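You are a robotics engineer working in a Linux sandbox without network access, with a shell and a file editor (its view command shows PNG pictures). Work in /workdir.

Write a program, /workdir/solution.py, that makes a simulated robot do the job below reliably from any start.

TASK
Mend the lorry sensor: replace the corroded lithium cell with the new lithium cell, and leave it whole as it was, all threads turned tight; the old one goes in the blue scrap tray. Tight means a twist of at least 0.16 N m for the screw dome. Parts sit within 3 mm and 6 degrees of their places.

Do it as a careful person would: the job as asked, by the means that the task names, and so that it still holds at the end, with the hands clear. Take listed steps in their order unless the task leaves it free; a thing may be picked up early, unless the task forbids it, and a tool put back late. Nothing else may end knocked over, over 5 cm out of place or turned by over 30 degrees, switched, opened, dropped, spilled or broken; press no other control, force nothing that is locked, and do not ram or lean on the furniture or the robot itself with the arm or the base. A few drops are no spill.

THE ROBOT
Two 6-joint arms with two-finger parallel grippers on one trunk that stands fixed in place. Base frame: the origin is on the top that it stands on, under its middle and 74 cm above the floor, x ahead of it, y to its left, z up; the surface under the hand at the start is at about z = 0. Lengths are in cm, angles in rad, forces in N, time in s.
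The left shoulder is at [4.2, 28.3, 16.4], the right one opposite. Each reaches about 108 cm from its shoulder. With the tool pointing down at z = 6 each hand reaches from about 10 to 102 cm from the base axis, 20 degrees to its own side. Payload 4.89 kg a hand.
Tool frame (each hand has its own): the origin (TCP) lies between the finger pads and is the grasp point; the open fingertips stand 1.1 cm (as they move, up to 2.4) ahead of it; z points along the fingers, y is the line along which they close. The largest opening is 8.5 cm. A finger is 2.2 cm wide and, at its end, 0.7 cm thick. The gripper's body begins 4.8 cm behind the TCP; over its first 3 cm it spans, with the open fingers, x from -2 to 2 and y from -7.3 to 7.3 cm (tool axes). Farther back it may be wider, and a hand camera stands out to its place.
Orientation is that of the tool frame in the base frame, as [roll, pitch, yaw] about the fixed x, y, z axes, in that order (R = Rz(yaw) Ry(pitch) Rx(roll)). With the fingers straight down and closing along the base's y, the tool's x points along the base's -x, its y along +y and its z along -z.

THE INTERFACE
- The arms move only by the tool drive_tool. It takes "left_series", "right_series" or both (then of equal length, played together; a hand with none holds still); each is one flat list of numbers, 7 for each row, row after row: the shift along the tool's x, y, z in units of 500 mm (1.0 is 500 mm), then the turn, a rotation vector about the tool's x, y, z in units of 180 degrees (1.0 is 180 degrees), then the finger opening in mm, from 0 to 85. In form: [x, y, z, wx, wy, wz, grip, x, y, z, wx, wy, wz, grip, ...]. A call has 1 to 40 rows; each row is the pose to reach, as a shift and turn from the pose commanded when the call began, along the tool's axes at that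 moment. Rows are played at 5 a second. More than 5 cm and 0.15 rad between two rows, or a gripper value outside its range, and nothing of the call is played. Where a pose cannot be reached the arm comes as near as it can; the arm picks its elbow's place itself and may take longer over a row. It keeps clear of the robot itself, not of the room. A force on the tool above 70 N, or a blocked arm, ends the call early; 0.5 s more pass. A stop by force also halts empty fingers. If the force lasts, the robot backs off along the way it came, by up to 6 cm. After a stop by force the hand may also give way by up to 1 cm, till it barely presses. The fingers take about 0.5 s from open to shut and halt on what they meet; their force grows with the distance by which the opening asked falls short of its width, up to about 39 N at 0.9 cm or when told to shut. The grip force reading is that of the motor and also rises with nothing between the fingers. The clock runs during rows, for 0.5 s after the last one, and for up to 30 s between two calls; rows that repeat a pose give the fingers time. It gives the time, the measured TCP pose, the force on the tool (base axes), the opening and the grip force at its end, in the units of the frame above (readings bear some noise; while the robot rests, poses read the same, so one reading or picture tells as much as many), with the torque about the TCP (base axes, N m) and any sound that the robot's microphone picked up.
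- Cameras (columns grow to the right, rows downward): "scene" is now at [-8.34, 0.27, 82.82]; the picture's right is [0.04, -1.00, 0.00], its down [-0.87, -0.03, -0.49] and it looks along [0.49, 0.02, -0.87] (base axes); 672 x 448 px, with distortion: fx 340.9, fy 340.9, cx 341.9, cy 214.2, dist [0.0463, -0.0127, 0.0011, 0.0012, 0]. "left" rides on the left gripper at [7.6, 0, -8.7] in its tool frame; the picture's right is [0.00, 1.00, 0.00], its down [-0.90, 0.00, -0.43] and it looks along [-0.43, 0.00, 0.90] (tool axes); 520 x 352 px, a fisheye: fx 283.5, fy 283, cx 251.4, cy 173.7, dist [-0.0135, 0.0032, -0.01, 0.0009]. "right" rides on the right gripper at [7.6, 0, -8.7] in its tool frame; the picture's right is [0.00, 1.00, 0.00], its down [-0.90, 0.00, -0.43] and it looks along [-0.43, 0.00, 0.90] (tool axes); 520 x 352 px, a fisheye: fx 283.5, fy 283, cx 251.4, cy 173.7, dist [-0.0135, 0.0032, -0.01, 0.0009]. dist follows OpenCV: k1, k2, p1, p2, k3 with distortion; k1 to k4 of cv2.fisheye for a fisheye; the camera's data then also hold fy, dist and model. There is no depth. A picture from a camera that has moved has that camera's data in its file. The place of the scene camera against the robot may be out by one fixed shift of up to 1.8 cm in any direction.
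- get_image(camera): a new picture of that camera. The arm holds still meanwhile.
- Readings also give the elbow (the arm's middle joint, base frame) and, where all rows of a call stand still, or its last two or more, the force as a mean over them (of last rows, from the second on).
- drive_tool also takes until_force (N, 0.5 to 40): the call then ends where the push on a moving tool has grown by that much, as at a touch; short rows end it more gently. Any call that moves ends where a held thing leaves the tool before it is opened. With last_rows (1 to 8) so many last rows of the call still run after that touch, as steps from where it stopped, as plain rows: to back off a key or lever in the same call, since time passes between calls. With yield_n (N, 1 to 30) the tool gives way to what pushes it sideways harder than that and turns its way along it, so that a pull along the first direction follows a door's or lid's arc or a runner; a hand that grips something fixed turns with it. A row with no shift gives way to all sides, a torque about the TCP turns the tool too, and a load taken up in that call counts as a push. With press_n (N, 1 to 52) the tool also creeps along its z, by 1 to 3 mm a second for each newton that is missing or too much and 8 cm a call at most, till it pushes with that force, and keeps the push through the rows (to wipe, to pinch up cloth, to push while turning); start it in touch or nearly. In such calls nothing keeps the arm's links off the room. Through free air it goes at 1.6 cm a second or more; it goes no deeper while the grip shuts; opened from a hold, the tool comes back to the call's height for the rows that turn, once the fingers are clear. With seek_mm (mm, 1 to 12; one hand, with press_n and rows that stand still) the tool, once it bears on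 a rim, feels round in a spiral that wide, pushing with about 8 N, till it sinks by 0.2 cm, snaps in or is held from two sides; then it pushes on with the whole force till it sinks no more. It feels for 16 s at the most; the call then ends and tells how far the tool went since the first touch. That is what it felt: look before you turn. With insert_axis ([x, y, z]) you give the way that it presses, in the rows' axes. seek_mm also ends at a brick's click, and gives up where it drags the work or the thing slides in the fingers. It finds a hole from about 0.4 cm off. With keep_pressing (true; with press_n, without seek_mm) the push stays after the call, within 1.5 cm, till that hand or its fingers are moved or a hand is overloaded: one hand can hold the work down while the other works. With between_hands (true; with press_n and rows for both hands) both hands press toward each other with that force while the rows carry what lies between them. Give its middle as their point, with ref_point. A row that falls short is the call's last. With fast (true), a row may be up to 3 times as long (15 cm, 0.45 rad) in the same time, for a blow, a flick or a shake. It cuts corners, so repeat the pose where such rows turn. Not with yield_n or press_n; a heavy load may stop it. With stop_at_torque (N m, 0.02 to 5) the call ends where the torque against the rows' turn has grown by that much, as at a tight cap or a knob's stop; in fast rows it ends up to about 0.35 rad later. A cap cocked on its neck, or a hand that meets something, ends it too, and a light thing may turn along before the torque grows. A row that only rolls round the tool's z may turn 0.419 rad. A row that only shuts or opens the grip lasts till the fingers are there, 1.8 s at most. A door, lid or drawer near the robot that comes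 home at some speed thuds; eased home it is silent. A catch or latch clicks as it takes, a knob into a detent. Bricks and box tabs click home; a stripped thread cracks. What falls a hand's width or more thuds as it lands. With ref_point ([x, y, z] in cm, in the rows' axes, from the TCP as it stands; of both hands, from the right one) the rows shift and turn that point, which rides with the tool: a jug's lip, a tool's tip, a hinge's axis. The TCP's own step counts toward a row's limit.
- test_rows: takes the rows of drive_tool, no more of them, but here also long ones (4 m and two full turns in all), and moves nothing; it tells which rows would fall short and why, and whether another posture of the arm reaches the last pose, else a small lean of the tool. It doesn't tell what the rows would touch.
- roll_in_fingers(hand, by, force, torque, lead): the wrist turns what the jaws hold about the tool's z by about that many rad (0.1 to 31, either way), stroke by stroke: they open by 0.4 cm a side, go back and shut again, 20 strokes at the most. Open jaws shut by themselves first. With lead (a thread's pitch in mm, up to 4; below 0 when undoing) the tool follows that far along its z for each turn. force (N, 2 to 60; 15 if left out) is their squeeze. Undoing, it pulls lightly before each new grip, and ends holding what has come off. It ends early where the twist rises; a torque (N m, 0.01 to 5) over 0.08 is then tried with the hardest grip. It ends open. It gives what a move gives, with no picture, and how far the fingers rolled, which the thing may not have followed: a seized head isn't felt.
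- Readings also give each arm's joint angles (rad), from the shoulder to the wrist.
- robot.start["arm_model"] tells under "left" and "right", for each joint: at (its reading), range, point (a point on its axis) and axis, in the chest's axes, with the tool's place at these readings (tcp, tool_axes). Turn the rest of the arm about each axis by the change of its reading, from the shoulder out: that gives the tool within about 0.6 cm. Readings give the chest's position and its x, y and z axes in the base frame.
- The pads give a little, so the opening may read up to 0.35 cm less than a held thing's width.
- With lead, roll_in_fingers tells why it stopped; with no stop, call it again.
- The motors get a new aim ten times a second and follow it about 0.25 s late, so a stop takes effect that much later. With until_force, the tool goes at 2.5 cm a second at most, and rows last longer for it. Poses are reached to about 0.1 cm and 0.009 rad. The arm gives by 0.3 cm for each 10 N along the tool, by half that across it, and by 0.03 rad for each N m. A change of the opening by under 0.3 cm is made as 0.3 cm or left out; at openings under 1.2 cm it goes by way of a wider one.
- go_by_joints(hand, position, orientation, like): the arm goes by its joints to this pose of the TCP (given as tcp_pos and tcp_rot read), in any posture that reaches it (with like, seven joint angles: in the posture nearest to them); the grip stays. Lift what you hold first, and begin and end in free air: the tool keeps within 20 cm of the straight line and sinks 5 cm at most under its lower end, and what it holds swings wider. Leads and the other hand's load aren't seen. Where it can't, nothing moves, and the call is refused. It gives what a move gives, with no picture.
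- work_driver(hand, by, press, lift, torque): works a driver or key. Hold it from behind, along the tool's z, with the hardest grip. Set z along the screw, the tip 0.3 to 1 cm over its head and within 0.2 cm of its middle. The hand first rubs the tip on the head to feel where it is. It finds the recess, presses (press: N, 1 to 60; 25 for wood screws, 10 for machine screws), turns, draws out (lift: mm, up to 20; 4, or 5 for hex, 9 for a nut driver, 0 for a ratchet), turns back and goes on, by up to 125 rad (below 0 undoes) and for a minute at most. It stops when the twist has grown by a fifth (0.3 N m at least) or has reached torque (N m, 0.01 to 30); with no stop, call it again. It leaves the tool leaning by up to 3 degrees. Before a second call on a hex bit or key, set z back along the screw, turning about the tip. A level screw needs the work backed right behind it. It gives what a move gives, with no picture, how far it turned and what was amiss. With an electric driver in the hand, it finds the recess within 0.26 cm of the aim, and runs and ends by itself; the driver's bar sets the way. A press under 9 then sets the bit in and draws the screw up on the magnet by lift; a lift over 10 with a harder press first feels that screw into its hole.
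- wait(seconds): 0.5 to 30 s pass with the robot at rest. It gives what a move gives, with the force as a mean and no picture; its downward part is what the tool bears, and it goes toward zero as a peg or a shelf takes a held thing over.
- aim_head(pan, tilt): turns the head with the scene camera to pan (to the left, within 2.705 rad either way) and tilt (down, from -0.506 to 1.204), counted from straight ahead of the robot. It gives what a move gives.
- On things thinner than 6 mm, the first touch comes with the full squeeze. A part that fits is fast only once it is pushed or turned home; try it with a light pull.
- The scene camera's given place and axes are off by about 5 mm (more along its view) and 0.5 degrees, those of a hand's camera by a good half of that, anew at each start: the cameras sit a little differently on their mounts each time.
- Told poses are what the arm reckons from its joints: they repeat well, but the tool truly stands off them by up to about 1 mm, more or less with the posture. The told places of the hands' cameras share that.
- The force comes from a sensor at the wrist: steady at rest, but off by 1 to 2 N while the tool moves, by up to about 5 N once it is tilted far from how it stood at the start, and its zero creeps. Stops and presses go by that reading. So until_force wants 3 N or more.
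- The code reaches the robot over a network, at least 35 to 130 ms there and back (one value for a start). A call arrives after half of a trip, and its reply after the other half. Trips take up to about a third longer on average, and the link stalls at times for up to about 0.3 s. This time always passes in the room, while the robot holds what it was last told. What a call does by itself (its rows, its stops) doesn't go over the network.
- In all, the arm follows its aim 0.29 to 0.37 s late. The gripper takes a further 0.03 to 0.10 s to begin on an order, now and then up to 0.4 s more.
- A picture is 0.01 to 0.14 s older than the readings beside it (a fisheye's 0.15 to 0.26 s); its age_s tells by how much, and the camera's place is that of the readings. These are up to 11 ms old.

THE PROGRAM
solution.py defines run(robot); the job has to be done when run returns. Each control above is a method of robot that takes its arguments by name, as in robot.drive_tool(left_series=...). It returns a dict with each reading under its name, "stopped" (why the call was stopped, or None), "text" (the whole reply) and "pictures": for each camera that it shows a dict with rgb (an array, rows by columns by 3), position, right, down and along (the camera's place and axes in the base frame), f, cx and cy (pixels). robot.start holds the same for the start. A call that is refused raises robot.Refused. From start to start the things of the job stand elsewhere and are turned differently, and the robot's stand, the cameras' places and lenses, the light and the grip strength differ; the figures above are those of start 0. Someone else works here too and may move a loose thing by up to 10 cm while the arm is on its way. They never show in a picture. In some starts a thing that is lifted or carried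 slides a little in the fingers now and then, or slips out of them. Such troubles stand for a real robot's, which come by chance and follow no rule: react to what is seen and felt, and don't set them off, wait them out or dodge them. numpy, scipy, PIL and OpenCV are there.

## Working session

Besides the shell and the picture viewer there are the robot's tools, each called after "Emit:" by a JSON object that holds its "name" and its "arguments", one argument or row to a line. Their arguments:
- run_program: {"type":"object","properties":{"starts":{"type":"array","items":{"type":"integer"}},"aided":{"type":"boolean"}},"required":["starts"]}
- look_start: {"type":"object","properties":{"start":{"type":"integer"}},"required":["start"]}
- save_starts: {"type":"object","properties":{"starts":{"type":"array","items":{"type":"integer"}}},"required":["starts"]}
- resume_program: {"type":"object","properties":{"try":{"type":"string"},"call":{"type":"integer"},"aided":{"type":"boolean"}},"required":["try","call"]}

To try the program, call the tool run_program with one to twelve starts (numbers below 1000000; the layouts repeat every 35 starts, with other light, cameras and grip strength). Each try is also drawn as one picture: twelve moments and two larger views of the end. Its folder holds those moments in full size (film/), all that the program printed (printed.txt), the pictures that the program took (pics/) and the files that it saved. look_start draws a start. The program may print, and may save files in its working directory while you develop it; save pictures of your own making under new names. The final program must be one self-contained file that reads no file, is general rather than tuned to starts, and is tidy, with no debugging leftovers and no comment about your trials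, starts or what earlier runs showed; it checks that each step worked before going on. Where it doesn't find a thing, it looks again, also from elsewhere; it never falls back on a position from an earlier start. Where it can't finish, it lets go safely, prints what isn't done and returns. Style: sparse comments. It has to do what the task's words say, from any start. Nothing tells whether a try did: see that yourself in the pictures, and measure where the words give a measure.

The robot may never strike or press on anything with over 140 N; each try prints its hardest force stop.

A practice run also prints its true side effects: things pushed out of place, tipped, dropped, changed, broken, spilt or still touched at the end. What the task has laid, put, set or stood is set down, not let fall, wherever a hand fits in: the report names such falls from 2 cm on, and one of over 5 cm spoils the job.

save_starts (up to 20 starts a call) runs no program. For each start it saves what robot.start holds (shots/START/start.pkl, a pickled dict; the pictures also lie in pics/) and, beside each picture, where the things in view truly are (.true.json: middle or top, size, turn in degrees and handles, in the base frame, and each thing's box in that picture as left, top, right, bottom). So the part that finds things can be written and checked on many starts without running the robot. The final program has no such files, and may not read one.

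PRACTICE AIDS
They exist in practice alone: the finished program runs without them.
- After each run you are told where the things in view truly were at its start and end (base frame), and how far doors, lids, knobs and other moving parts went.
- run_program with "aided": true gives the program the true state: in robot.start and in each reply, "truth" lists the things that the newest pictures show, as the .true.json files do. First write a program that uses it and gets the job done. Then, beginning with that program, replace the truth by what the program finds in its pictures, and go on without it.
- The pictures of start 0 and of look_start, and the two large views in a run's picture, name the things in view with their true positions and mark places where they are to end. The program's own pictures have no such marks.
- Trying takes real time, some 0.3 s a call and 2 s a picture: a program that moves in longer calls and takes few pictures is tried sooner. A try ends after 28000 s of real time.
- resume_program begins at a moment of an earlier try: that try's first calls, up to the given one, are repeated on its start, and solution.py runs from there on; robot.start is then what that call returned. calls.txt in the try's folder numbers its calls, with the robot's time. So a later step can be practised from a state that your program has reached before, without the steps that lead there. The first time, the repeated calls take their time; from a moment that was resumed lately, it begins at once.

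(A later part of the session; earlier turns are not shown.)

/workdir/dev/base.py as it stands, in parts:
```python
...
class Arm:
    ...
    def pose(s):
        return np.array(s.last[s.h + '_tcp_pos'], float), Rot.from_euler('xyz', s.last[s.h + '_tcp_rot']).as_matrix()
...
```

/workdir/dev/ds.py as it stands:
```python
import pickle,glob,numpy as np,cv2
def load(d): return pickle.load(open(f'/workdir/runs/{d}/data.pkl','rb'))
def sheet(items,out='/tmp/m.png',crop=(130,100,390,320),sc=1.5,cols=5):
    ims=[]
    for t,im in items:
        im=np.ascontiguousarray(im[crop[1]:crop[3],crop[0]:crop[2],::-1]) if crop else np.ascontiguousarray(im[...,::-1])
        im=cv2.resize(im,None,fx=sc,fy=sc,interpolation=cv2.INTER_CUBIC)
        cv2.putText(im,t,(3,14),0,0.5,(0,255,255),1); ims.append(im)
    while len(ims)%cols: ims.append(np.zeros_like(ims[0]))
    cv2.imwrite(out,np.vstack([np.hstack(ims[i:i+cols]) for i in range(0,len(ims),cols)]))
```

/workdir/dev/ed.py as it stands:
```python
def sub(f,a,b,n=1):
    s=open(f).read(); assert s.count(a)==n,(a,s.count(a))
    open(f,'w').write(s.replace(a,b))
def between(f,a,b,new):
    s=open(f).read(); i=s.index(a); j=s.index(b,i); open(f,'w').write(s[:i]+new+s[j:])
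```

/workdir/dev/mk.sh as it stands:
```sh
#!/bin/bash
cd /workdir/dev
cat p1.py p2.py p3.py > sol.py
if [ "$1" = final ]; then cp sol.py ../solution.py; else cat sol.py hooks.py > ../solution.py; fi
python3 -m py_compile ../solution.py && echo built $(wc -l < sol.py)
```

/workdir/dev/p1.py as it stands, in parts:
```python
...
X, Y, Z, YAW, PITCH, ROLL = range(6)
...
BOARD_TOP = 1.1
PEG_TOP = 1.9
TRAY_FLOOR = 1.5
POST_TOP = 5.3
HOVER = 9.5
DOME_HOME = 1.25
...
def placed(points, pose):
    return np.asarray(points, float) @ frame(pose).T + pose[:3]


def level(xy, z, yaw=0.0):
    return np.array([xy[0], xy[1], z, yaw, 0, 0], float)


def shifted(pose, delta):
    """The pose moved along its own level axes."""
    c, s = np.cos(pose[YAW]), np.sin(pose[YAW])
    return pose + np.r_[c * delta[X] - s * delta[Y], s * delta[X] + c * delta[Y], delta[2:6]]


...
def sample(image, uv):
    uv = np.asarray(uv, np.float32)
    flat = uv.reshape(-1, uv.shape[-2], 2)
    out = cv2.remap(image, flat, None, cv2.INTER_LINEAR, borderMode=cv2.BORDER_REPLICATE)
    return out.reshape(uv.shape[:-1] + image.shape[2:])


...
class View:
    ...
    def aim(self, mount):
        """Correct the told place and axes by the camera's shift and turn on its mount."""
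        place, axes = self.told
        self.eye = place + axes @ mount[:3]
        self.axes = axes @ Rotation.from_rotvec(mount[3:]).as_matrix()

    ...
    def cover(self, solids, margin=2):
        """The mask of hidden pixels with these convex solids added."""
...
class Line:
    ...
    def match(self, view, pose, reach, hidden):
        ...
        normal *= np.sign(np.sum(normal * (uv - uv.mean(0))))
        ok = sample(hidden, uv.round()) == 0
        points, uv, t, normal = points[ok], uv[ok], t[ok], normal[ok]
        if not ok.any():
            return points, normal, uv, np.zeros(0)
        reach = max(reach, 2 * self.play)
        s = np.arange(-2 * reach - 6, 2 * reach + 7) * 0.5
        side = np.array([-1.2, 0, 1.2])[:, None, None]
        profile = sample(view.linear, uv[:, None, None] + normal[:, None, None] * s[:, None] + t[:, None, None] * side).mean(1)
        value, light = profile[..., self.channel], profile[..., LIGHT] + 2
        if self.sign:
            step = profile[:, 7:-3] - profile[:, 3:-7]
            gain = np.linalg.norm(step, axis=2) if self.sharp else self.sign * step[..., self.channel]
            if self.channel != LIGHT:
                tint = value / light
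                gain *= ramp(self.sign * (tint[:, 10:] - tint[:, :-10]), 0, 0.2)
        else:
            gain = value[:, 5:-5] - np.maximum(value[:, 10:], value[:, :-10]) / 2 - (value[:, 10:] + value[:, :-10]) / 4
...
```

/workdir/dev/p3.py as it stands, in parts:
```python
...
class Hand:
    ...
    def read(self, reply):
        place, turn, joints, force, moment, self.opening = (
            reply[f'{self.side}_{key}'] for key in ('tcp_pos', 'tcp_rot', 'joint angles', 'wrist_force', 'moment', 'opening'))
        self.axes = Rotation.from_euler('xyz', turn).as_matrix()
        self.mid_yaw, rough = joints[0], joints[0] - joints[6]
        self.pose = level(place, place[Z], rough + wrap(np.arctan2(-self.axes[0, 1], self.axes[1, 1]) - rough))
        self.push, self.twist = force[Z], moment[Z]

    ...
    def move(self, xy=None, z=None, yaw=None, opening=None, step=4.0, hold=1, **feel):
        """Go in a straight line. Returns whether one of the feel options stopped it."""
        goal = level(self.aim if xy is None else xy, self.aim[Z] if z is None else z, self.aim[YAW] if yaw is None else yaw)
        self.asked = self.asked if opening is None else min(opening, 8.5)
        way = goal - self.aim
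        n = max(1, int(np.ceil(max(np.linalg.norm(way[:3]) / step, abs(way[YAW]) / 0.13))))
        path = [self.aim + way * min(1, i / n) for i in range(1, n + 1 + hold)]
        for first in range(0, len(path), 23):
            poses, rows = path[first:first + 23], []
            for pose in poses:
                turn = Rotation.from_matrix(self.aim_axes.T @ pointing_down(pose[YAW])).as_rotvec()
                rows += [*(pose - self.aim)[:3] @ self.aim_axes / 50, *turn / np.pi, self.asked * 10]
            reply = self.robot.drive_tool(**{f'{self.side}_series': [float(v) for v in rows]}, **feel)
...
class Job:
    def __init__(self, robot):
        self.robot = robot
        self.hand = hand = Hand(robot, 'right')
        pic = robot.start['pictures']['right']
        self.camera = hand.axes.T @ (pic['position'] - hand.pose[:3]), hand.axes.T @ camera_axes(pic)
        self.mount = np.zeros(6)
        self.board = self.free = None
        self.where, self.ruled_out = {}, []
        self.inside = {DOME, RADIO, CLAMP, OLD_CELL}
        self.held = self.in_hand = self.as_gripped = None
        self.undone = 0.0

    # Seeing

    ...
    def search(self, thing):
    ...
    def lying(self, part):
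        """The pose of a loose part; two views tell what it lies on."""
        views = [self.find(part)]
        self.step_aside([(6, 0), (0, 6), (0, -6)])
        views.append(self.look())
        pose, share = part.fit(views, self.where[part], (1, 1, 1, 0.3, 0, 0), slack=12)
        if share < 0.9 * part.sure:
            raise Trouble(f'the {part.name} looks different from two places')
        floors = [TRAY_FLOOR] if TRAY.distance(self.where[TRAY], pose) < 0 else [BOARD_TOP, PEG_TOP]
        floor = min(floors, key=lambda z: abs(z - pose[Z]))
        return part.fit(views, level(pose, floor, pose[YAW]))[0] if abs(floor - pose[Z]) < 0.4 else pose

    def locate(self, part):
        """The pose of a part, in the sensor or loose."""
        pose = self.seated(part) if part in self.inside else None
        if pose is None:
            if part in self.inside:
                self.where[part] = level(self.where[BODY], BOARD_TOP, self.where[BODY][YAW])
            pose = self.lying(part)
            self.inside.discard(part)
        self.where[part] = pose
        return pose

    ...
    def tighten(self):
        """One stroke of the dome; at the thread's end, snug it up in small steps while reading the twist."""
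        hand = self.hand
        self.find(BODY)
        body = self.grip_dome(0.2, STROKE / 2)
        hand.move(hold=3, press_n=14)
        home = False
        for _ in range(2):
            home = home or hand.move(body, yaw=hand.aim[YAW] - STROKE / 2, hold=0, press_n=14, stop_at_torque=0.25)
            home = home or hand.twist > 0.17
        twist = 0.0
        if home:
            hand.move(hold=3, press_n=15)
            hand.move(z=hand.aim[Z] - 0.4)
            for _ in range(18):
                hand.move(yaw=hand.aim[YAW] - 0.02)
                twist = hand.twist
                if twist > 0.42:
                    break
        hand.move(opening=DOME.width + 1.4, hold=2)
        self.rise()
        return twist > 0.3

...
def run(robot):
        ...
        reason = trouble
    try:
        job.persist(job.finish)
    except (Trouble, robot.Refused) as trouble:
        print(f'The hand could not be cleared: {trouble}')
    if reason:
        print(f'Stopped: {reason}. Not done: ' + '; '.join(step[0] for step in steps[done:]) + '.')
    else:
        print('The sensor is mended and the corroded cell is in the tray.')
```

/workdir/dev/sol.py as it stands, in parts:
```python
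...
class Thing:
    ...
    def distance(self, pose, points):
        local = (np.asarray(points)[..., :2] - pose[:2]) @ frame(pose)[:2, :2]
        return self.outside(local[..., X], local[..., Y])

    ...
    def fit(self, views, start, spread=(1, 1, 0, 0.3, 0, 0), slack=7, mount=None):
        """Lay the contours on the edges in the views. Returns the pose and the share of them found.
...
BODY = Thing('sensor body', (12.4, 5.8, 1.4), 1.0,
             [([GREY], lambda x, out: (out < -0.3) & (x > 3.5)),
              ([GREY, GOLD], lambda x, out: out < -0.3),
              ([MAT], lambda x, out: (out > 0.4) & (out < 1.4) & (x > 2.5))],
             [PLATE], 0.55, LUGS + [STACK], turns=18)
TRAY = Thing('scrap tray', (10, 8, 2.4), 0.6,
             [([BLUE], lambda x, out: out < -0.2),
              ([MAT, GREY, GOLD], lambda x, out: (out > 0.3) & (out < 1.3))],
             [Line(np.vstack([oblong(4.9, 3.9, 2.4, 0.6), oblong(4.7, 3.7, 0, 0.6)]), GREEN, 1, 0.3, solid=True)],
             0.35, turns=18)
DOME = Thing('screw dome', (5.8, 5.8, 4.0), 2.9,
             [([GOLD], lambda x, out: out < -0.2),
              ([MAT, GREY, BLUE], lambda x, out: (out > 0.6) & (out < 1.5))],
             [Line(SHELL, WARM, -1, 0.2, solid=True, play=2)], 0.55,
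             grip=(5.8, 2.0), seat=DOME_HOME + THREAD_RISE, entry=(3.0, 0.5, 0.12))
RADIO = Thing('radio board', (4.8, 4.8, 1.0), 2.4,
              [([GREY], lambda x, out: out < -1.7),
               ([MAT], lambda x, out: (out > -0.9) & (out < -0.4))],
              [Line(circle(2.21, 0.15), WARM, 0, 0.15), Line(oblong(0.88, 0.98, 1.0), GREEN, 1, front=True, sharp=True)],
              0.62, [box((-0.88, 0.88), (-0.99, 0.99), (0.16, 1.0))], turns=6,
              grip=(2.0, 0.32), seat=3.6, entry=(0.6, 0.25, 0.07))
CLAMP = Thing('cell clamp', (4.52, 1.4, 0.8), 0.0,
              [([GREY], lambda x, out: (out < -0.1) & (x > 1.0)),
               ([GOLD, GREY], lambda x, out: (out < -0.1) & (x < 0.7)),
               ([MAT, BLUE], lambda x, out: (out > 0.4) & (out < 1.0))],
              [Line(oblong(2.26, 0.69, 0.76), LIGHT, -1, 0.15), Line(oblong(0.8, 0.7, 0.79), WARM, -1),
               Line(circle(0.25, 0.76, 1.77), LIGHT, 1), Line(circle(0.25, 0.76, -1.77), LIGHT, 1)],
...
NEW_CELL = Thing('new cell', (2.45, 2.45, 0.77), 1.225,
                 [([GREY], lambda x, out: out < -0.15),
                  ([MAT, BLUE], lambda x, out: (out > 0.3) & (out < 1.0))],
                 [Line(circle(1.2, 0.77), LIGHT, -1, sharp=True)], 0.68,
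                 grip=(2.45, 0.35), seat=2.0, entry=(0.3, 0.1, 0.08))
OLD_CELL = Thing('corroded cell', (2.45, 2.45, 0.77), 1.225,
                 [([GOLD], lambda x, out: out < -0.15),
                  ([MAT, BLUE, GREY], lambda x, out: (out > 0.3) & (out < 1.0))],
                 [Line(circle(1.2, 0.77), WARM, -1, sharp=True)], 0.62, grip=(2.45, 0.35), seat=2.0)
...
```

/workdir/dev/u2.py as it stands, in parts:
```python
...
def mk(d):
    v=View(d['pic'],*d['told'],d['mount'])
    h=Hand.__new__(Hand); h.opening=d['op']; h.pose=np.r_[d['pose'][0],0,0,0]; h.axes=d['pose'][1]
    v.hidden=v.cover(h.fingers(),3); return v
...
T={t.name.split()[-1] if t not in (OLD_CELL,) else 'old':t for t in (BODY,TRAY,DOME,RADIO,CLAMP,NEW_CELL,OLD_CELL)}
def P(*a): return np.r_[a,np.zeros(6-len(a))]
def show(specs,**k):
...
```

```bash
cd /workdir/runs/025_start202; awk '$1>228 && $1<290' log.txt | cut -c1-190; echo ......; awk '$1>315 && $1<345' log.txt | cut -c1-190; cat /workdir/dev/u2.py
```

```text
 228.6      fit corroded cell [view28,view29] [29.26 -2.26  1.5   2.11] -> [29.31 -2.23  1.33  2.11] 0.96
 228.6      fit corroded cell [view28,view29] [29.31 -2.23  1.5   2.11] -> [29.26 -2.29  1.5   2.11] 0.85
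 232.0    = spot view30 scrap tray [29.33 -2.22  1.1   0.47] 12 -> [29.34 -2.21  1.1   0.46]
 232.0        shares 0.70 0.73
 232.0   = find scrap tray -> view30
 232.0  > put_in new cell
 232.0   > locate new cell
 235.5     = spot view31 new cell [39.23 -1.3   1.1   1.57] 12 -> [39.31 -0.78  1.1   1.57]
 235.5         shares 0.92 0.97 0.97
 237.3     = spot view32 new cell [39.31 -0.78  1.1   1.57] 12 -> [39.17 -0.65  1.1   1.57]
 237.3         shares 0.96 0.96 0.41 0.46 0.93
 237.3    = find new cell -> view32
 238.8      fit new cell [view32,view33] [39.17 -0.65  1.1   1.57] -> [39.09 -0.82  1.5   1.57] 0.81
 238.8      fit new cell [view32,view33] [39.09 -0.82  1.1   1.57] -> [39.17 -0.65  1.1   1.57] 0.57
 238.8   > pick new cell [39.17 -0.65  1.1   1.57]
 243.3        #154 {'until_force': 6} [39.18, -0.73, 4.14] y1.08 F [-0.1, 0.2, 0.4] M 0.02 op 3.89  
 244.6        #155 {'until_force': 6} [39.2, -0.64, 3.79] y1.07 F [0.4, 0.1, 0.5] M 0.02 op 3.89  
 246.9     = weigh -> -0.60
 248.6        #158  [39.2, -0.64, 3.8] y1.07 F [0.5, 0.3, 0.6] M 0.02 op 2.41  
 248.6    = grip new cell [39.17 -0.65  1.1   1.57] 1.07 0.35 -> -0.60
 248.6      fit new cell [view34] [39.19 -0.66  1.1   1.07] -> [39.32 -0.39  1.1   1.07] 0.52
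 248.6    !! TROUBLE the new cell is not where it should be in the fingers [39.2  -0.64  3.8   1.07] 
 248.6  > recover
 251.7  > put_in new cell
 251.7   > locate new cell
 252.8     = spot view35 new cell [39.17 -0.65  1.1   1.57] 12 -> [39.15 -0.68  1.1   1.57]
 252.8         shares 0.96 1.00 1.00
 252.8    = find new cell -> view35
 254.2      fit new cell [view35,view36] [39.15 -0.68  1.1   1.57] -> [39.02 -0.94  1.74  1.57] 0.92
 254.2      fit new cell [view35,view36] [39.02 -0.94  1.9   1.57] -> [38.95 -1.    1.9   1.57] 0.86
 254.2   > pick new cell [38.95 -1.    1.9   1.57]
 258.9        #167 {'until_force': 6} [38.94, -1.05, 4.97] y0.57 F [0.1, 0.1, 0.6] M 0.03 op 3.81  
 260.2        #168 {'until_force': 6} [38.98, -1.04, 4.59] y0.57 F [-0.2, -0.2, 0.2] M 0.02 op 3.81  
 262.4     = weigh -> -0.10
 264.1        #171  [38.98, -1.04, 4.6] y0.57 F [-0.3, 0.1, 0.5] M 0.02 op 2.44  
 264.1    = grip new cell [38.95 -1.    1.9   1.57] 0.57 0.35 -> -0.10
 264.1      fit new cell [view37] [38.98 -1.04  1.9   0.57] -> [38.96 -1.03  1.9   0.57] 0.76
 265.9       #173  [38.98, -0.95, 5.27] y0.57 F [0.1, 0.0, -0.2] M 0.01 op 2.44  
 267.6       #174  [38.95, -0.98, 8.49] y0.57 F [0.2, 0.5, -0.4] M 0.02 op 2.44  
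 267.6   > insert
 270.9        #175  [42.5, 14.03, 8.48] y2.11 F [0.2, 0.2, -0.2] M 0.03 op 2.44  
 270.9     = spot view38 sensor body [42.53 14.07  1.1   2.11] 12 -> [42.5  14.11  1.1   2.11]
 270.9         shares 0.95 0.42 0.99
 270.9    = find sensor body -> view38
 270.9       fit new cell [view39] [42.49 14.01  5.78  2.11] -> [42.46 14.09  5.78  2.11] 0.91
 270.9    = slid view39 -> 0.09
 272.3       #178  [42.48, 14.05, 6.57] y2.11 F [-0.2, 0.2, 0.0] M 0.01 op 2.44  
 273.4       #179  [42.49, 14.13, 6.37] y2.11 F [0.3, 0.1, 0.3] M 0.0 op 2.44  
 274.5       #180  [42.51, 14.14, 6.24] y2.11 F [-0.2, 0.3, 0.3] M 0.01 op 2.44  
 276.4       #181 {'until_force': 5} [42.54, 14.13, 5.92] y2.11 F [0.3, -0.6, 0.9] M 0.02 op 2.44 stopped in row 6 (right hand): TOUCH's line,  
 277.7       #182  [42.49, 14.1, 6.61] y2.11 F [0.0, 0.1, -0.3] M 0.0 op 2.44  
 278.8       #183  [42.49, 14.1, 6.61] y2.11 F [0.1, 0.1, -0.3] M 0.01 op 2.44  
 279.9       #184  [42.53, 14.11, 6.41] y2.11 F [-0.1, 0.1, 0.2] M 0.0 op 2.44  
 281.0       #185  [42.49, 14.16, 6.31] y2.11 F [-0.1, 0.1, 0.1] M 0.0 op 2.44  
 283.1       #186 {'until_force': 5} [42.52, 14.11, 5.78] y2.11 F [-0.1, 0.1, 2.5] M 0.01 op 2.44 stopped in row 8 (right hand): TOUCH's line,  
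 283.1    > release
 285.9  > put_in new cell
 285.9   > locate new cell
 287.0     = spot view40 sensor body [42.5  14.11  1.1   2.11] 12 -> [42.51 14.12  1.1   2.11]
 287.0         shares 0.95 0.43 0.95
 287.0    = find sensor body -> view40
 287.0      fit new cell [view40] [42.51 14.12  3.1   2.11] -> [42.5  14.13  3.1   2.11] 0.96
 287.0  > put_in cell clamp
 287.0   > locate cell clamp
 289.0     = spot view41 cell clamp [36.9  24.97  1.1   2.1 ] 12 -> [36.91 24.96  1.1   2.1 ]
 289.0         shares 0.93
 289.0    = find cell clamp -> view41
......
 317.7  > put_in cell clamp
 317.7   > locate cell clamp
 318.8     = spot view46 sensor body [42.49 14.1   1.1   2.11] 12 -> [42.51 14.11  1.1   2.11]
 318.8         shares 0.98 0.47 0.49 0.43 0.96
 318.8    = find sensor body -> view46
 318.8      fit cell clamp [view46] [42.51 14.11  3.9   2.11] -> [42.55 14.11  3.9   2.11] 0.71
 318.8  > put_in radio board
 318.8   > locate radio board
 320.7     = spot view47 radio board [30.79 18.53  1.1   2.11] 12 -> [30.83 18.57  1.1   2.1 ]
 320.7         shares 0.62 0.64 0.61 0.86 0.86 0.77 0.86
 320.7    = find radio board -> view47
 322.6      fit radio board [view47,view48] [30.83 18.57  1.1   2.1 ] -> [30.8  18.63  0.95  2.11] 0.94
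 322.6      fit radio board [view47,view48] [30.8  18.63  1.1   2.11] -> [30.81 18.56  1.1   2.1 ] 0.91
 322.6   > pick radio board [30.81 18.56  1.1   2.1 ]
 327.1        #220 {'until_force': 6} [30.77, 18.49, 4.2] y2.10 F [0.2, 0.2, 0.1] M 0.02 op 3.4  
 328.6        #221 {'until_force': 6} [30.77, 18.49, 3.83] y2.10 F [-0.5, 0.2, 0.6] M 0.02 op 3.4  
 330.8     = weigh -> -0.70
 332.5        #224  [30.76, 18.57, 3.82] y2.10 F [-0.2, 0.9, 0.6] M 0.02 op 2.0  
 332.5    = grip radio board [30.81 18.56  1.1   2.1 ] 2.10 0.32 -> -0.70
 332.5      fit radio board [view49] [30.78 18.54  1.1   2.1 ] -> [30.75 18.53  1.1   2.1 ] 0.90
 334.3       #226  [30.81, 18.58, 4.5] y2.10 F [0.1, -0.1, -0.2] M 0.0 op 2.0  
 336.2       #227  [30.79, 18.58, 8.57] y2.10 F [0.3, 0.4, -0.7] M 0.0 op 2.0  
 336.2   > insert
 338.5        #228  [42.46, 14.05, 8.51] y2.11 F [0.2, 0.7, 0.2] M 0.0 op 2.0  
 338.5     = spot view50 sensor body [42.51 14.11  1.1   2.11] 12 -> [42.5  14.12  1.1   2.11]
 338.5         shares 0.43 0.89 0.88
 338.5    = find sensor body -> view50
 338.5       fit radio board [view51] [42.45 14.01  5.79  2.11] -> [42.55 13.87  5.79  2.11] 0.76
 338.5    = slid view51 -> 0.17
 338.5    !! TROUBLE the radio board has slid in the fingers [42.46 14.05  8.51  2.11] 
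 338.5  > recover
 340.1      #231  [42.45, 14.06, 8.5] y2.11 F [0.0, 0.6, 0.1] M 0.0 op 2.0  
 340.1   > park
 342.4       #232  [30.94, 18.42, 8.58] y2.11 F [0.4, 0.2, 0.5] M 0.0 op 2.0  
 342.4    > set_down [31.  18.5  1.1] 1.10
 343.6        #234  [30.96, 18.41, 8.58] y2.11 F [0.0, 0.1, 0.5] M 0.0 op 2.0  
from sol import *
import ds,sys
def mk(d):
    v=View(d['pic'],*d['told'],d['mount'])
    h=Hand.__new__(Hand); h.opening=d['op']; h.pose=np.r_[d['pose'][0],0,0,0]; h.axes=d['pose'][1]
    v.hidden=v.cover(h.fingers(),3); return v
def draw(v,thing,pose,im,reach=2):
    hidden=v.cover([placed(s,pose) for s in thing.blockers])
    for l in thing.lines:
        pts,n,found,w=l.match(v,pose,reach,v.hidden if l.front else hidden)
        uv=v.project(placed(pts,pose)) if len(pts) else []
        for u,f,ww,nn in zip(uv,found,w,n):
            good=ww>0.3 and abs((u-f)@nn)<1.3
            im[int(round(np.clip(u[1],0,351))),int(round(np.clip(u[0],0,519)))]=(0,0,255) if good else (255,0,0) if ww<=0.3 else (255,0,255)
T={t.name.split()[-1] if t not in (OLD_CELL,) else 'old':t for t in (BODY,TRAY,DOME,RADIO,CLAMP,NEW_CELL,OLD_CELL)}
def P(*a): return np.r_[a,np.zeros(6-len(a))]
def show(specs,**k):
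    items=[];cache={}
    for run,n,thing,pose in specs:
        if run not in cache: cache[run]=ds.load(run)
        d=cache[run][n]; v=mk(d); im=d['pic']['rgb'].copy(); sh=0
        if thing:
            p,sh=thing.fit([v],P(*pose)); draw(v,thing,p,im); print(run,n,p.round(2)[:4],round(sh,2))
        items.append((f'{run[-4:]} {n} {sh:.2f}',im))
    ds.sheet(items,**k)
if __name__=='__main__':
    show([('017_start108',10,DOME,(30.43,3.1,2.73)),('017_start108',11,DOME,(30.43,3.1,2.73)),('017_start110',54,DOME,(36.45,6.66,6.24)),('017_start110',52,DOME,(41.3,-1.52,1.1))],crop=(110,90,410,352),sc=2.2,cols=2)
```

```bash
cd /workdir/dev; python3 - <<'E'
import ds
from u2 import *
D=ds.load('025_start202')
for n in (37,39,49,51):
    d=D[n]; t=d['truth']
    for k in t:
        if 'radio' in k or 'new' in k: print(n,k,t[k]['centre'],t[k]['yaw'],t[k]['tilt'],d['pose'][0].round(2))
show([('025_start202',32,NEW_CELL,(38.95,-1,1.9)),('025_start202',33,NEW_CELL,(38.95,-1,1.9)),('025_start202',49,RADIO,(30.78,18.54,1.1,2.1)),('025_start202',51,RADIO,(42.45,14.01,5.79,2.11))],crop=(110,60,410,352),sc=1.8,cols=2)
E
cat ds.py; cat u3.py | head -40
```

```text
37 new lithium cell [39.0, -1.0, 2.3] -91.0 1 [38.98 -1.04  4.6 ]
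37 round radio board [30.8, 18.6, 1.6] -59.0 0 [38.98 -1.04  4.6 ]
39 new lithium cell [42.4, 14.1, 6.2] -3.0 1 [42.5  14.03  8.48]
39 round radio board [30.8, 18.6, 1.6] -59.0 0 [42.5  14.03  8.48]
49 new lithium cell [42.5, 14.2, 3.5] -2.0 0 [30.76 18.57  3.82]
49 round radio board [30.8, 18.5, 1.7] -59.0 0 [30.76 18.57  3.82]
51 new lithium cell [42.5, 14.2, 3.5] -2.0 0 [42.46 14.05  8.51]
51 round radio board [42.5, 14.0, 6.1] -59.0 0 [42.46 14.05  8.51]
025_start202 32 [39.01 -0.98  1.9   0.  ] 0.87
025_start202 33 [38.9  -0.99  1.9   0.  ] 0.95
025_start202 49 [30.75 18.53  1.1   2.11] 0.9
025_start202 51 [42.55 13.87  5.79  2.1 ] 0.73
import pickle,glob,numpy as np,cv2
def load(d): return pickle.load(open(f'/workdir/runs/{d}/data.pkl','rb'))
def sheet(items,out='/tmp/m.png',crop=(130,100,390,320),sc=1.5,cols=5):
    ims=[]
    for t,im in items:
        im=np.ascontiguousarray(im[crop[1]:crop[3],crop[0]:crop[2],::-1]) if crop else np.ascontiguousarray(im[...,::-1])
        im=cv2.resize(im,None,fx=sc,fy=sc,interpolation=cv2.INTER_CUBIC)
        cv2.putText(im,t,(3,14),0,0.5,(0,255,255),1); ims.append(im)
    while len(ims)%cols: ims.append(np.zeros_like(ims[0]))
    cv2.imwrite(out,np.vstack([np.hstack(ims[i:i+cols]) for i in range(0,len(ims),cols)]))
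# offline: seat fits present/absent, over all runs
from u2 import *
import glob,os,collections
runs=[os.path.basename(r) for p in sys.argv[1:] for r in sorted(glob.glob(f'/workdir/runs/{p}*')) if os.path.exists(r+'/data.pkl')]
import re
res=collections.defaultdict(list)
name={t.name:t for t in (DOME,RADIO,CLAMP,NEW_CELL,OLD_CELL)}
for r in runs:
    D=ds.load(r)
    for l in open(f'/workdir/runs/{r}/log.txt'):
        m=re.search(r'fit (.*) \[view(\d+)\] \[(.*)\] -> \[(.*)\] ([\d.]+)',l)
        if not m or m[1] not in name: continue
        d=D[int(m[2])]; st=P(*map(float,m[3].split())); t=name[m[1]]
        if d['op']<t.width+0.5: kind='held'
        else: kind='seat'
        v=mk(d)
        p,sh=t.fit([v],st,*([(1,.1,0,.02,0,0)] if kind=='held' else []))
        res[t.name,kind].append((sh,r[-3:],m[2]))
        if kind=='seat':
            for o in name.values():
                if o is not t:
                    res[o.name,'absent, top is '+t.name].append((o.fit([v],st+[0,0,o.seat-t.seat,0,0,0])[1],r[-3:],m[2]))
for k in sorted(res):
    a=sorted(res[k]); 
    print(k,len(a),'min',['%.2f %s/%s'%x for x in a[:2]] if 'absent' not in k[1] else '','med %.2f'%a[len(a)//2][0],'max %.2f'%a[-1][0])
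```

View /tmp/m.png

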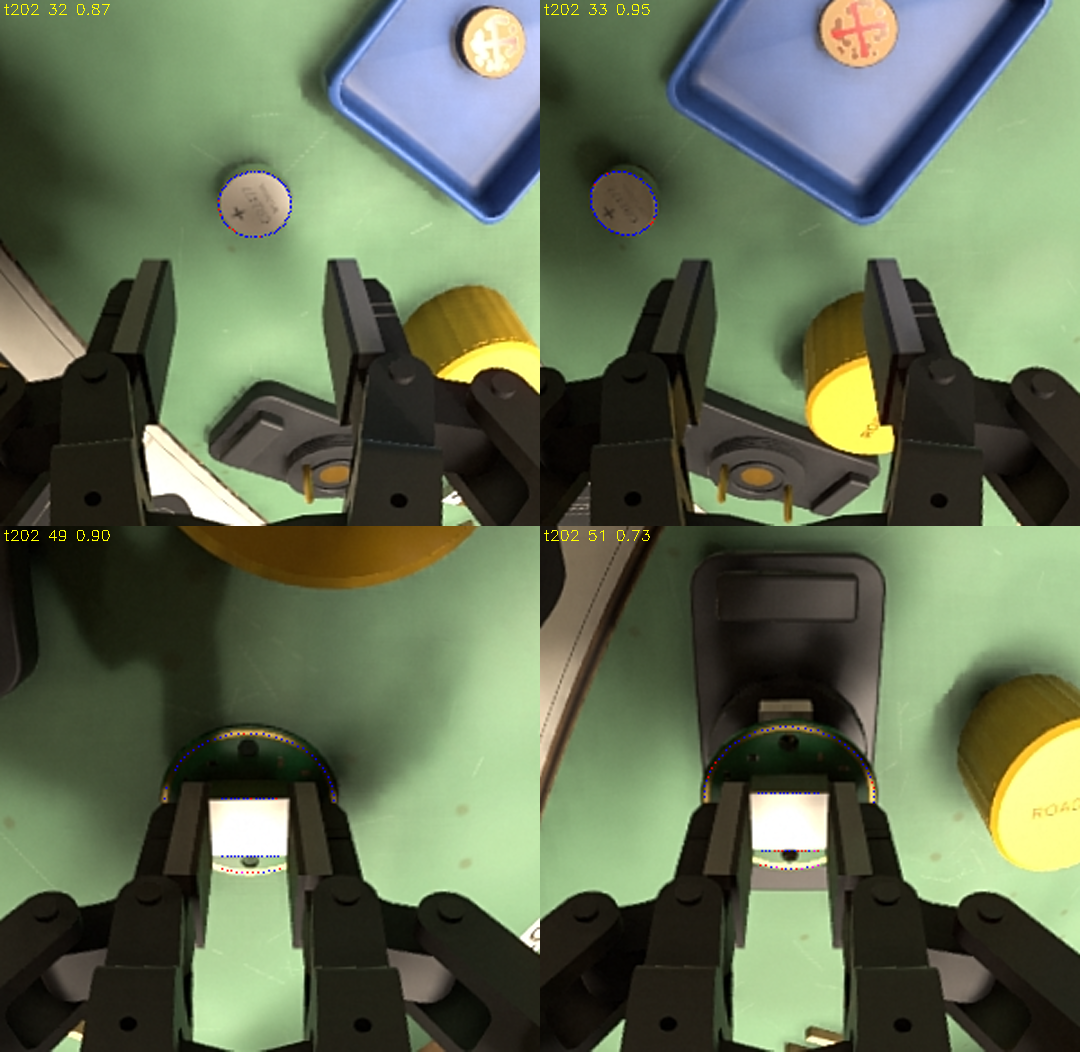

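```bash
cd /workdir/dev; cat > u5.py <<'E'
from u2 import *
import glob,os,re,collections
runs=[os.path.basename(r) for p in sys.argv[1:] for r in sorted(glob.glob(f'/workdir/runs/{p}*')) if os.path.exists(r+'/data.pkl')]
name={t.name:t for t in (DOME,RADIO,CLAMP,NEW_CELL,OLD_CELL)}
def job(r):
    D=ds.load(r); out=[]; seen=set()
    for l in open(f'/workdir/runs/{r}/log.txt'):
        m=re.search(r'fit (.*) \[view(\d+),view(\d+)\] \[(.*)\] -> \[(.*)\] ([\d.]+)',l)
        if not m or m[1] not in name or m[2] in seen: continue
        seen.add(m[2])
        st=P(*map(float,m[4].split())); t=name[m[1]]
        if t is DOME and st[2]>2: continue
        vs=[mk(D[int(m[2])]),mk(D[int(m[3])])]
        free,sh=t.fit(vs,st,(1,1,1,.3,0,0),slack=12)
        res=[]
        for f in (1.1,1.5,1.9):
            p=t.fit(vs[:1],level(st,f,st[3]),slack=12)[0]
            p,s=t.fit(vs,p)
            q,s2=t.fit(vs,p,(1,1,1,.3,0,0))
            res+=[s,q[2],s2]
        out.append((t.name,r,m[2],free[2],sh,*res))
    return out
from multiprocessing import Pool
with Pool(8) as p: R=sum(p.map(job,runs),[])
import pickle; pickle.dump(R,open('/tmp/R.pkl','wb'))
E
nproc; time python3 u5.py 017 020 021 022 023 025; python3 - <<'E'
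import pickle,numpy as np
R=pickle.load(open('/tmp/R.pkl','rb'))
for n in sorted({r[0] for r in R}):
    A=np.array([r[3:] for r in R if r[0]==n]); 
    print(n,len(A)); print('  cols: freeZ sh | s1.1 z s | s1.5 z s | s1.9 z s')
    for q in (0,5,50,95,100): print('  ',q,np.percentile(A,q,axis=0).round(2))
E
```

```text
2
cell clamp 98
  cols: freeZ sh | s1.1 z s | s1.5 z s | s1.9 z s
   0 [0.83 0.65 0.63 0.83 0.65 0.37 0.83 0.65 0.22 0.83 0.64]
   5 [0.91 0.74 0.72 0.91 0.74 0.45 0.91 0.76 0.3  0.92 0.74]
   50 [0.99 0.88 0.86 0.99 0.88 0.53 1.   0.88 0.38 1.   0.89]
   95 [1.07 0.93 0.94 1.07 0.93 0.63 1.07 0.94 0.47 1.07 0.94]
   100 [1.09 1.   0.99 1.1  0.98 0.66 1.1  0.99 0.5  1.11 0.99]
corroded cell 96
  cols: freeZ sh | s1.1 z s | s1.5 z s | s1.9 z s
   0 [0.77 0.71 0.37 0.77 0.39 0.36 0.78 0.77 0.25 0.78 0.75]
   5 [1.26 0.82 0.6  1.26 0.81 0.6  1.26 0.82 0.29 1.26 0.82]
   50 [1.36 0.91 0.68 1.36 0.91 0.78 1.36 0.91 0.37 1.36 0.91]
   95 [1.44 0.97 0.94 1.44 0.97 0.86 1.45 0.96 0.46 1.45 0.97]
   100 [1.46 0.98 0.99 1.46 0.97 0.91 1.47 0.98 0.54 1.47 0.99]
new cell 50
  cols: freeZ sh | s1.1 z s | s1.5 z s | s1.9 z s
   0 [0.97 0.69 0.39 0.98 0.71 0.53 0.98 0.69 0.28 0.98 0.71]
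   5 [1.57 0.76 0.48 1.57 0.76 0.65 1.58 0.76 0.62 1.59 0.74]
   50 [1.73 0.89 0.55 1.73 0.88 0.73 1.74 0.87 0.78 1.74 0.88]
   95 [1.85 0.98 0.6  1.84 0.97 0.9  1.85 0.97 0.88 1.85 0.98]
   100 [1.9  0.99 0.73 1.9  0.98 0.98 1.91 0.99 0.9  1.91 0.99]
radio board 96
  cols: freeZ sh | s1.1 z s | s1.5 z s | s1.9 z s
   0 [0.78 0.73 0.64 0.78 0.73 0.4  0.78 0.72 0.17 0.79 0.71]
   5 [0.89 0.84 0.74 0.89 0.85 0.45 0.89 0.84 0.26 0.89 0.84]
   50 [0.98 0.94 0.9  0.98 0.94 0.54 0.98 0.94 0.35 0.98 0.94]
   95 [1.08 0.98 0.97 1.08 0.98 0.63 1.08 0.98 0.42 1.08 0.98]
   100 [1.19 0.99 0.99 1.19 0.99 0.7  1.19 0.99 0.46 1.19 1.  ]
screw dome 97
  cols: freeZ sh | s1.1 z s | s1.5 z s | s1.9 z s
   0 [0.85 0.78 0.6  0.85 0.78 0.46 0.91 0.74 0.26 0.91 0.74]
   5 [0.94 0.85 0.85 0.94 0.85 0.5  0.95 0.86 0.32 0.95 0.85]
   50 [1.04 0.91 0.92 1.05 0.91 0.6  1.05 0.91 0.42 1.05 0.91]
   95 [1.13 0.98 0.98 1.13 0.98 0.74 1.13 0.98 0.56 1.14 0.98]
   100 [1.78 1.   0.99 1.78 1.   0.81 1.78 1.   0.73 1.78 1.  ]
real	1m1.647s
user	1m59.174s
sys	0m2.432s
```

```bash
cd /workdir/dev; cat > u6.py <<'E'
from u2 import *
import glob,os,re
for r in ['025_start200','025_start201','025_start202','025_start203','021_start125','021_start126']:
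    D=ds.load(r)
    for i in range(1,len(D)-1):
        a,b=D[i],D[i+1]
        if np.allclose(a['pose'][0],b['pose'][0]) and a['held'] and a['held']!='screw dome':
            w=b['where']['sensor body']
            ps=[]
            for d in (a,b):
                v=mk(d); t=[x for x in T.values() if x.name==d['held']][0]
                hp=level(d['pose'][0],d['pose'][0][2],np.arctan2(-d['pose'][1][0,1],d['pose'][1][1,1]))
                v.hidden=v.cover([placed(t.solid,shifted(hp,d['in_hand']))],3)
                ps.append(BODY.fit([v],w)[0])
            way=a['pose'][0]-D[i-1]['pose'][0]; u=way[:2]/np.linalg.norm(way[:2])
            print(r[-3:],i,'age',a['pic'].get('age_s'),'way',way.round(1),'shift along way %.3f'%((ps[0]-ps[1])[:2]@u),'told diff',(np.array(b['pic']['position'])-a['pic']['position']).round(3), 'vs used',(np.array(a['pic']['position'])-a['told'][0]).round(3))
E
python3 u6.py
```

```text
200 35 age 0.204 way [-9.1 23.   3.7] shift along way -0.019 told diff [ 0.01 -0.01  0.  ] vs used [ 0.12  -0.039  0.023]
200 41 age 0.207 way [-12.2  -0.1   4.7] shift along way -0.009 told diff [ 0.01  0.   -0.01] vs used [ 0.106 -0.028  0.023]
200 47 age 0.192 way [ 1.  11.8  4.7] shift along way -0.006 told diff [0.01 0.   0.  ] vs used [ 0.13  -0.038 -0.012]
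201 36 age 0.205 way [-2.3 21.7  3.9] shift along way -0.004 told diff [0.01 0.   0.01] vs used [ 0.076 -0.056  0.002]
201 42 age 0.22 way [ 0.7 13.6  4.8] shift along way -0.005 told diff [0.01 0.   0.01] vs used [ 0.106 -0.096  0.012]
201 48 age 0.218 way [8.2 9.2 4.7] shift along way 0.001 told diff [0. 0. 0.] vs used [ 0.146 -0.066  0.032]
202 38 age 0.241 way [ 3.5 15.1  3.9] shift along way 0.039 told diff [ 0.   -0.01  0.  ] vs used [ 0.227  0.122 -0.032]
202 44 age 0.216 way [  5.5 -10.9   4.7] shift along way 0.002 told diff [0. 0. 0.] vs used [ 0.255  0.134 -0.051]
202 50 age 0.231 way [11.7 -4.5  4.7] shift along way 0.032 told diff [-0.01  0.   -0.01] vs used [ 0.233  0.153 -0.005]
202 56 age 0.216 way [11.6 -4.3  4.7] shift along way -0.000 told diff [-0.01  0.    0.  ] vs used [ 0.209  0.139 -0.01 ]
203 36 age 0.174 way [-9.6 20.5  3.8] shift along way -0.029 told diff [0.01 0.   0.  ] vs used [0.174 0.09  0.002]
203 42 age 0.156 way [-8.5  9.1  4.7] shift along way -0.024 told diff [ 0.   -0.01  0.01] vs used [ 0.208  0.068 -0.03 ]
203 48 age 0.176 way [ 0.4 12.1  4.7] shift along way 0.027 told diff [-0.01  0.    0.  ] vs used [ 0.195  0.073 -0.01 ]
125 35 age 0.179 way [-11.2   8.8   4. ] shift along way -0.005 told diff [0.01 0.   0.  ] vs used [-0.097  0.19   0.034]
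125 41 age 0.182 way [  0.3 -12.4   4.7] shift along way -0.007 told diff [-0.01  0.   -0.01] vs used [-0.07   0.212  0.031]
125 47 age 0.187 way [-10.6  -6.9   4.7] shift along way -0.003 told diff [0. 0. 0.] vs used [-0.1    0.181  0.034]
126 35 age 0.249 way [-0.8 18.5  3.8] shift along way 0.052 told diff [0. 0. 0.] vs used [-0.111 -0.139 -0.008]
126 41 age 0.24 way [11.  12.7  4.8] shift along way 0.001 told diff [0.   0.   0.01] vs used [-0.133 -0.092  0.023]
126 47 age 0.257 way [ 2.7 11.6  4.7] shift along way 0.004 told diff [ 0.01 -0.01  0.  ] vs used [-0.123 -0.121  0.008]
```

```bash
cd /workdir/dev; python3 - <<'E'
from ed import *
between('p3.py','''        floors = [TRAY_FLOOR]''','''    def locate(self''','''        floor = PEG_TOP if pose[Z] > BOARD_TOP + 0.3 else BOARD_TOP
        for thing, top in ((TRAY, TRAY_FLOOR), (BODY, PLATE_TOP)):
            if thing.distance(self.where[thing], pose) < 0:
                floor = top
        return part.fit(views, level(pose, floor, pose[YAW]))[0] if pose[Z] < floor + 0.3 else pose

''')
sub('p1.py','TRAY_FLOOR = 1.5\n','TRAY_FLOOR = 1.5\nPLATE_TOP = 2.1\n')
sub('p3.py','''        self.undone = 0.0

''','''        self.undone = self.twist = 0.0

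''')
sub('p3.py','''        twist = 0.0
        if home:''','''        self.twist = 0.0
        if home:''')
sub('p3.py','''                twist = hand.twist
                if twist > 0.42:''','''                self.twist = hand.twist
                if self.twist > 0.42:''')
sub('p3.py','return twist > 0.3','return self.twist > 0.3')
sub('p3.py','''print('The sensor is mended and the corroded cell is in the tray.')''','''print(f'The sensor is mended, its dome tightened to {job.twist:.2f} N m; the corroded cell is in the tray.')''')
sub('p1.py','''        profile = sample(view.linear, uv[:, None, None] + normal[:, None, None] * s[:, None] + t[:, None, None] * side).mean(1)
''','''        strips = uv[:, None, None] + normal[:, None, None] * s[:, None] + t[:, None, None] * side
        profile = sample(view.linear, strips).mean(1)
''')
sub('p3.py','''        goal = level(self.aim if xy is None else xy, self.aim[Z] if z is None else z, self.aim[YAW] if yaw is None else yaw)
''','''        goal = level(self.aim if xy is None else xy, self.aim[Z] if z is None else z,
                     self.aim[YAW] if yaw is None else yaw)
''')
sub('p3.py','''        place, turn, joints, force, moment, self.opening = (
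            reply[f'{self.side}_{key}'] for key in ('tcp_pos', 'tcp_rot', 'joint angles', 'wrist_force', 'moment', 'opening'))
''','''        keys = 'tcp_pos', 'tcp_rot', 'joint angles', 'wrist_force', 'moment', 'opening'
        place, turn, joints, force, moment, self.opening = (reply[f'{self.side}_{key}'] for key in keys)
''')
E
./mk.sh
```

```text
built 951
```

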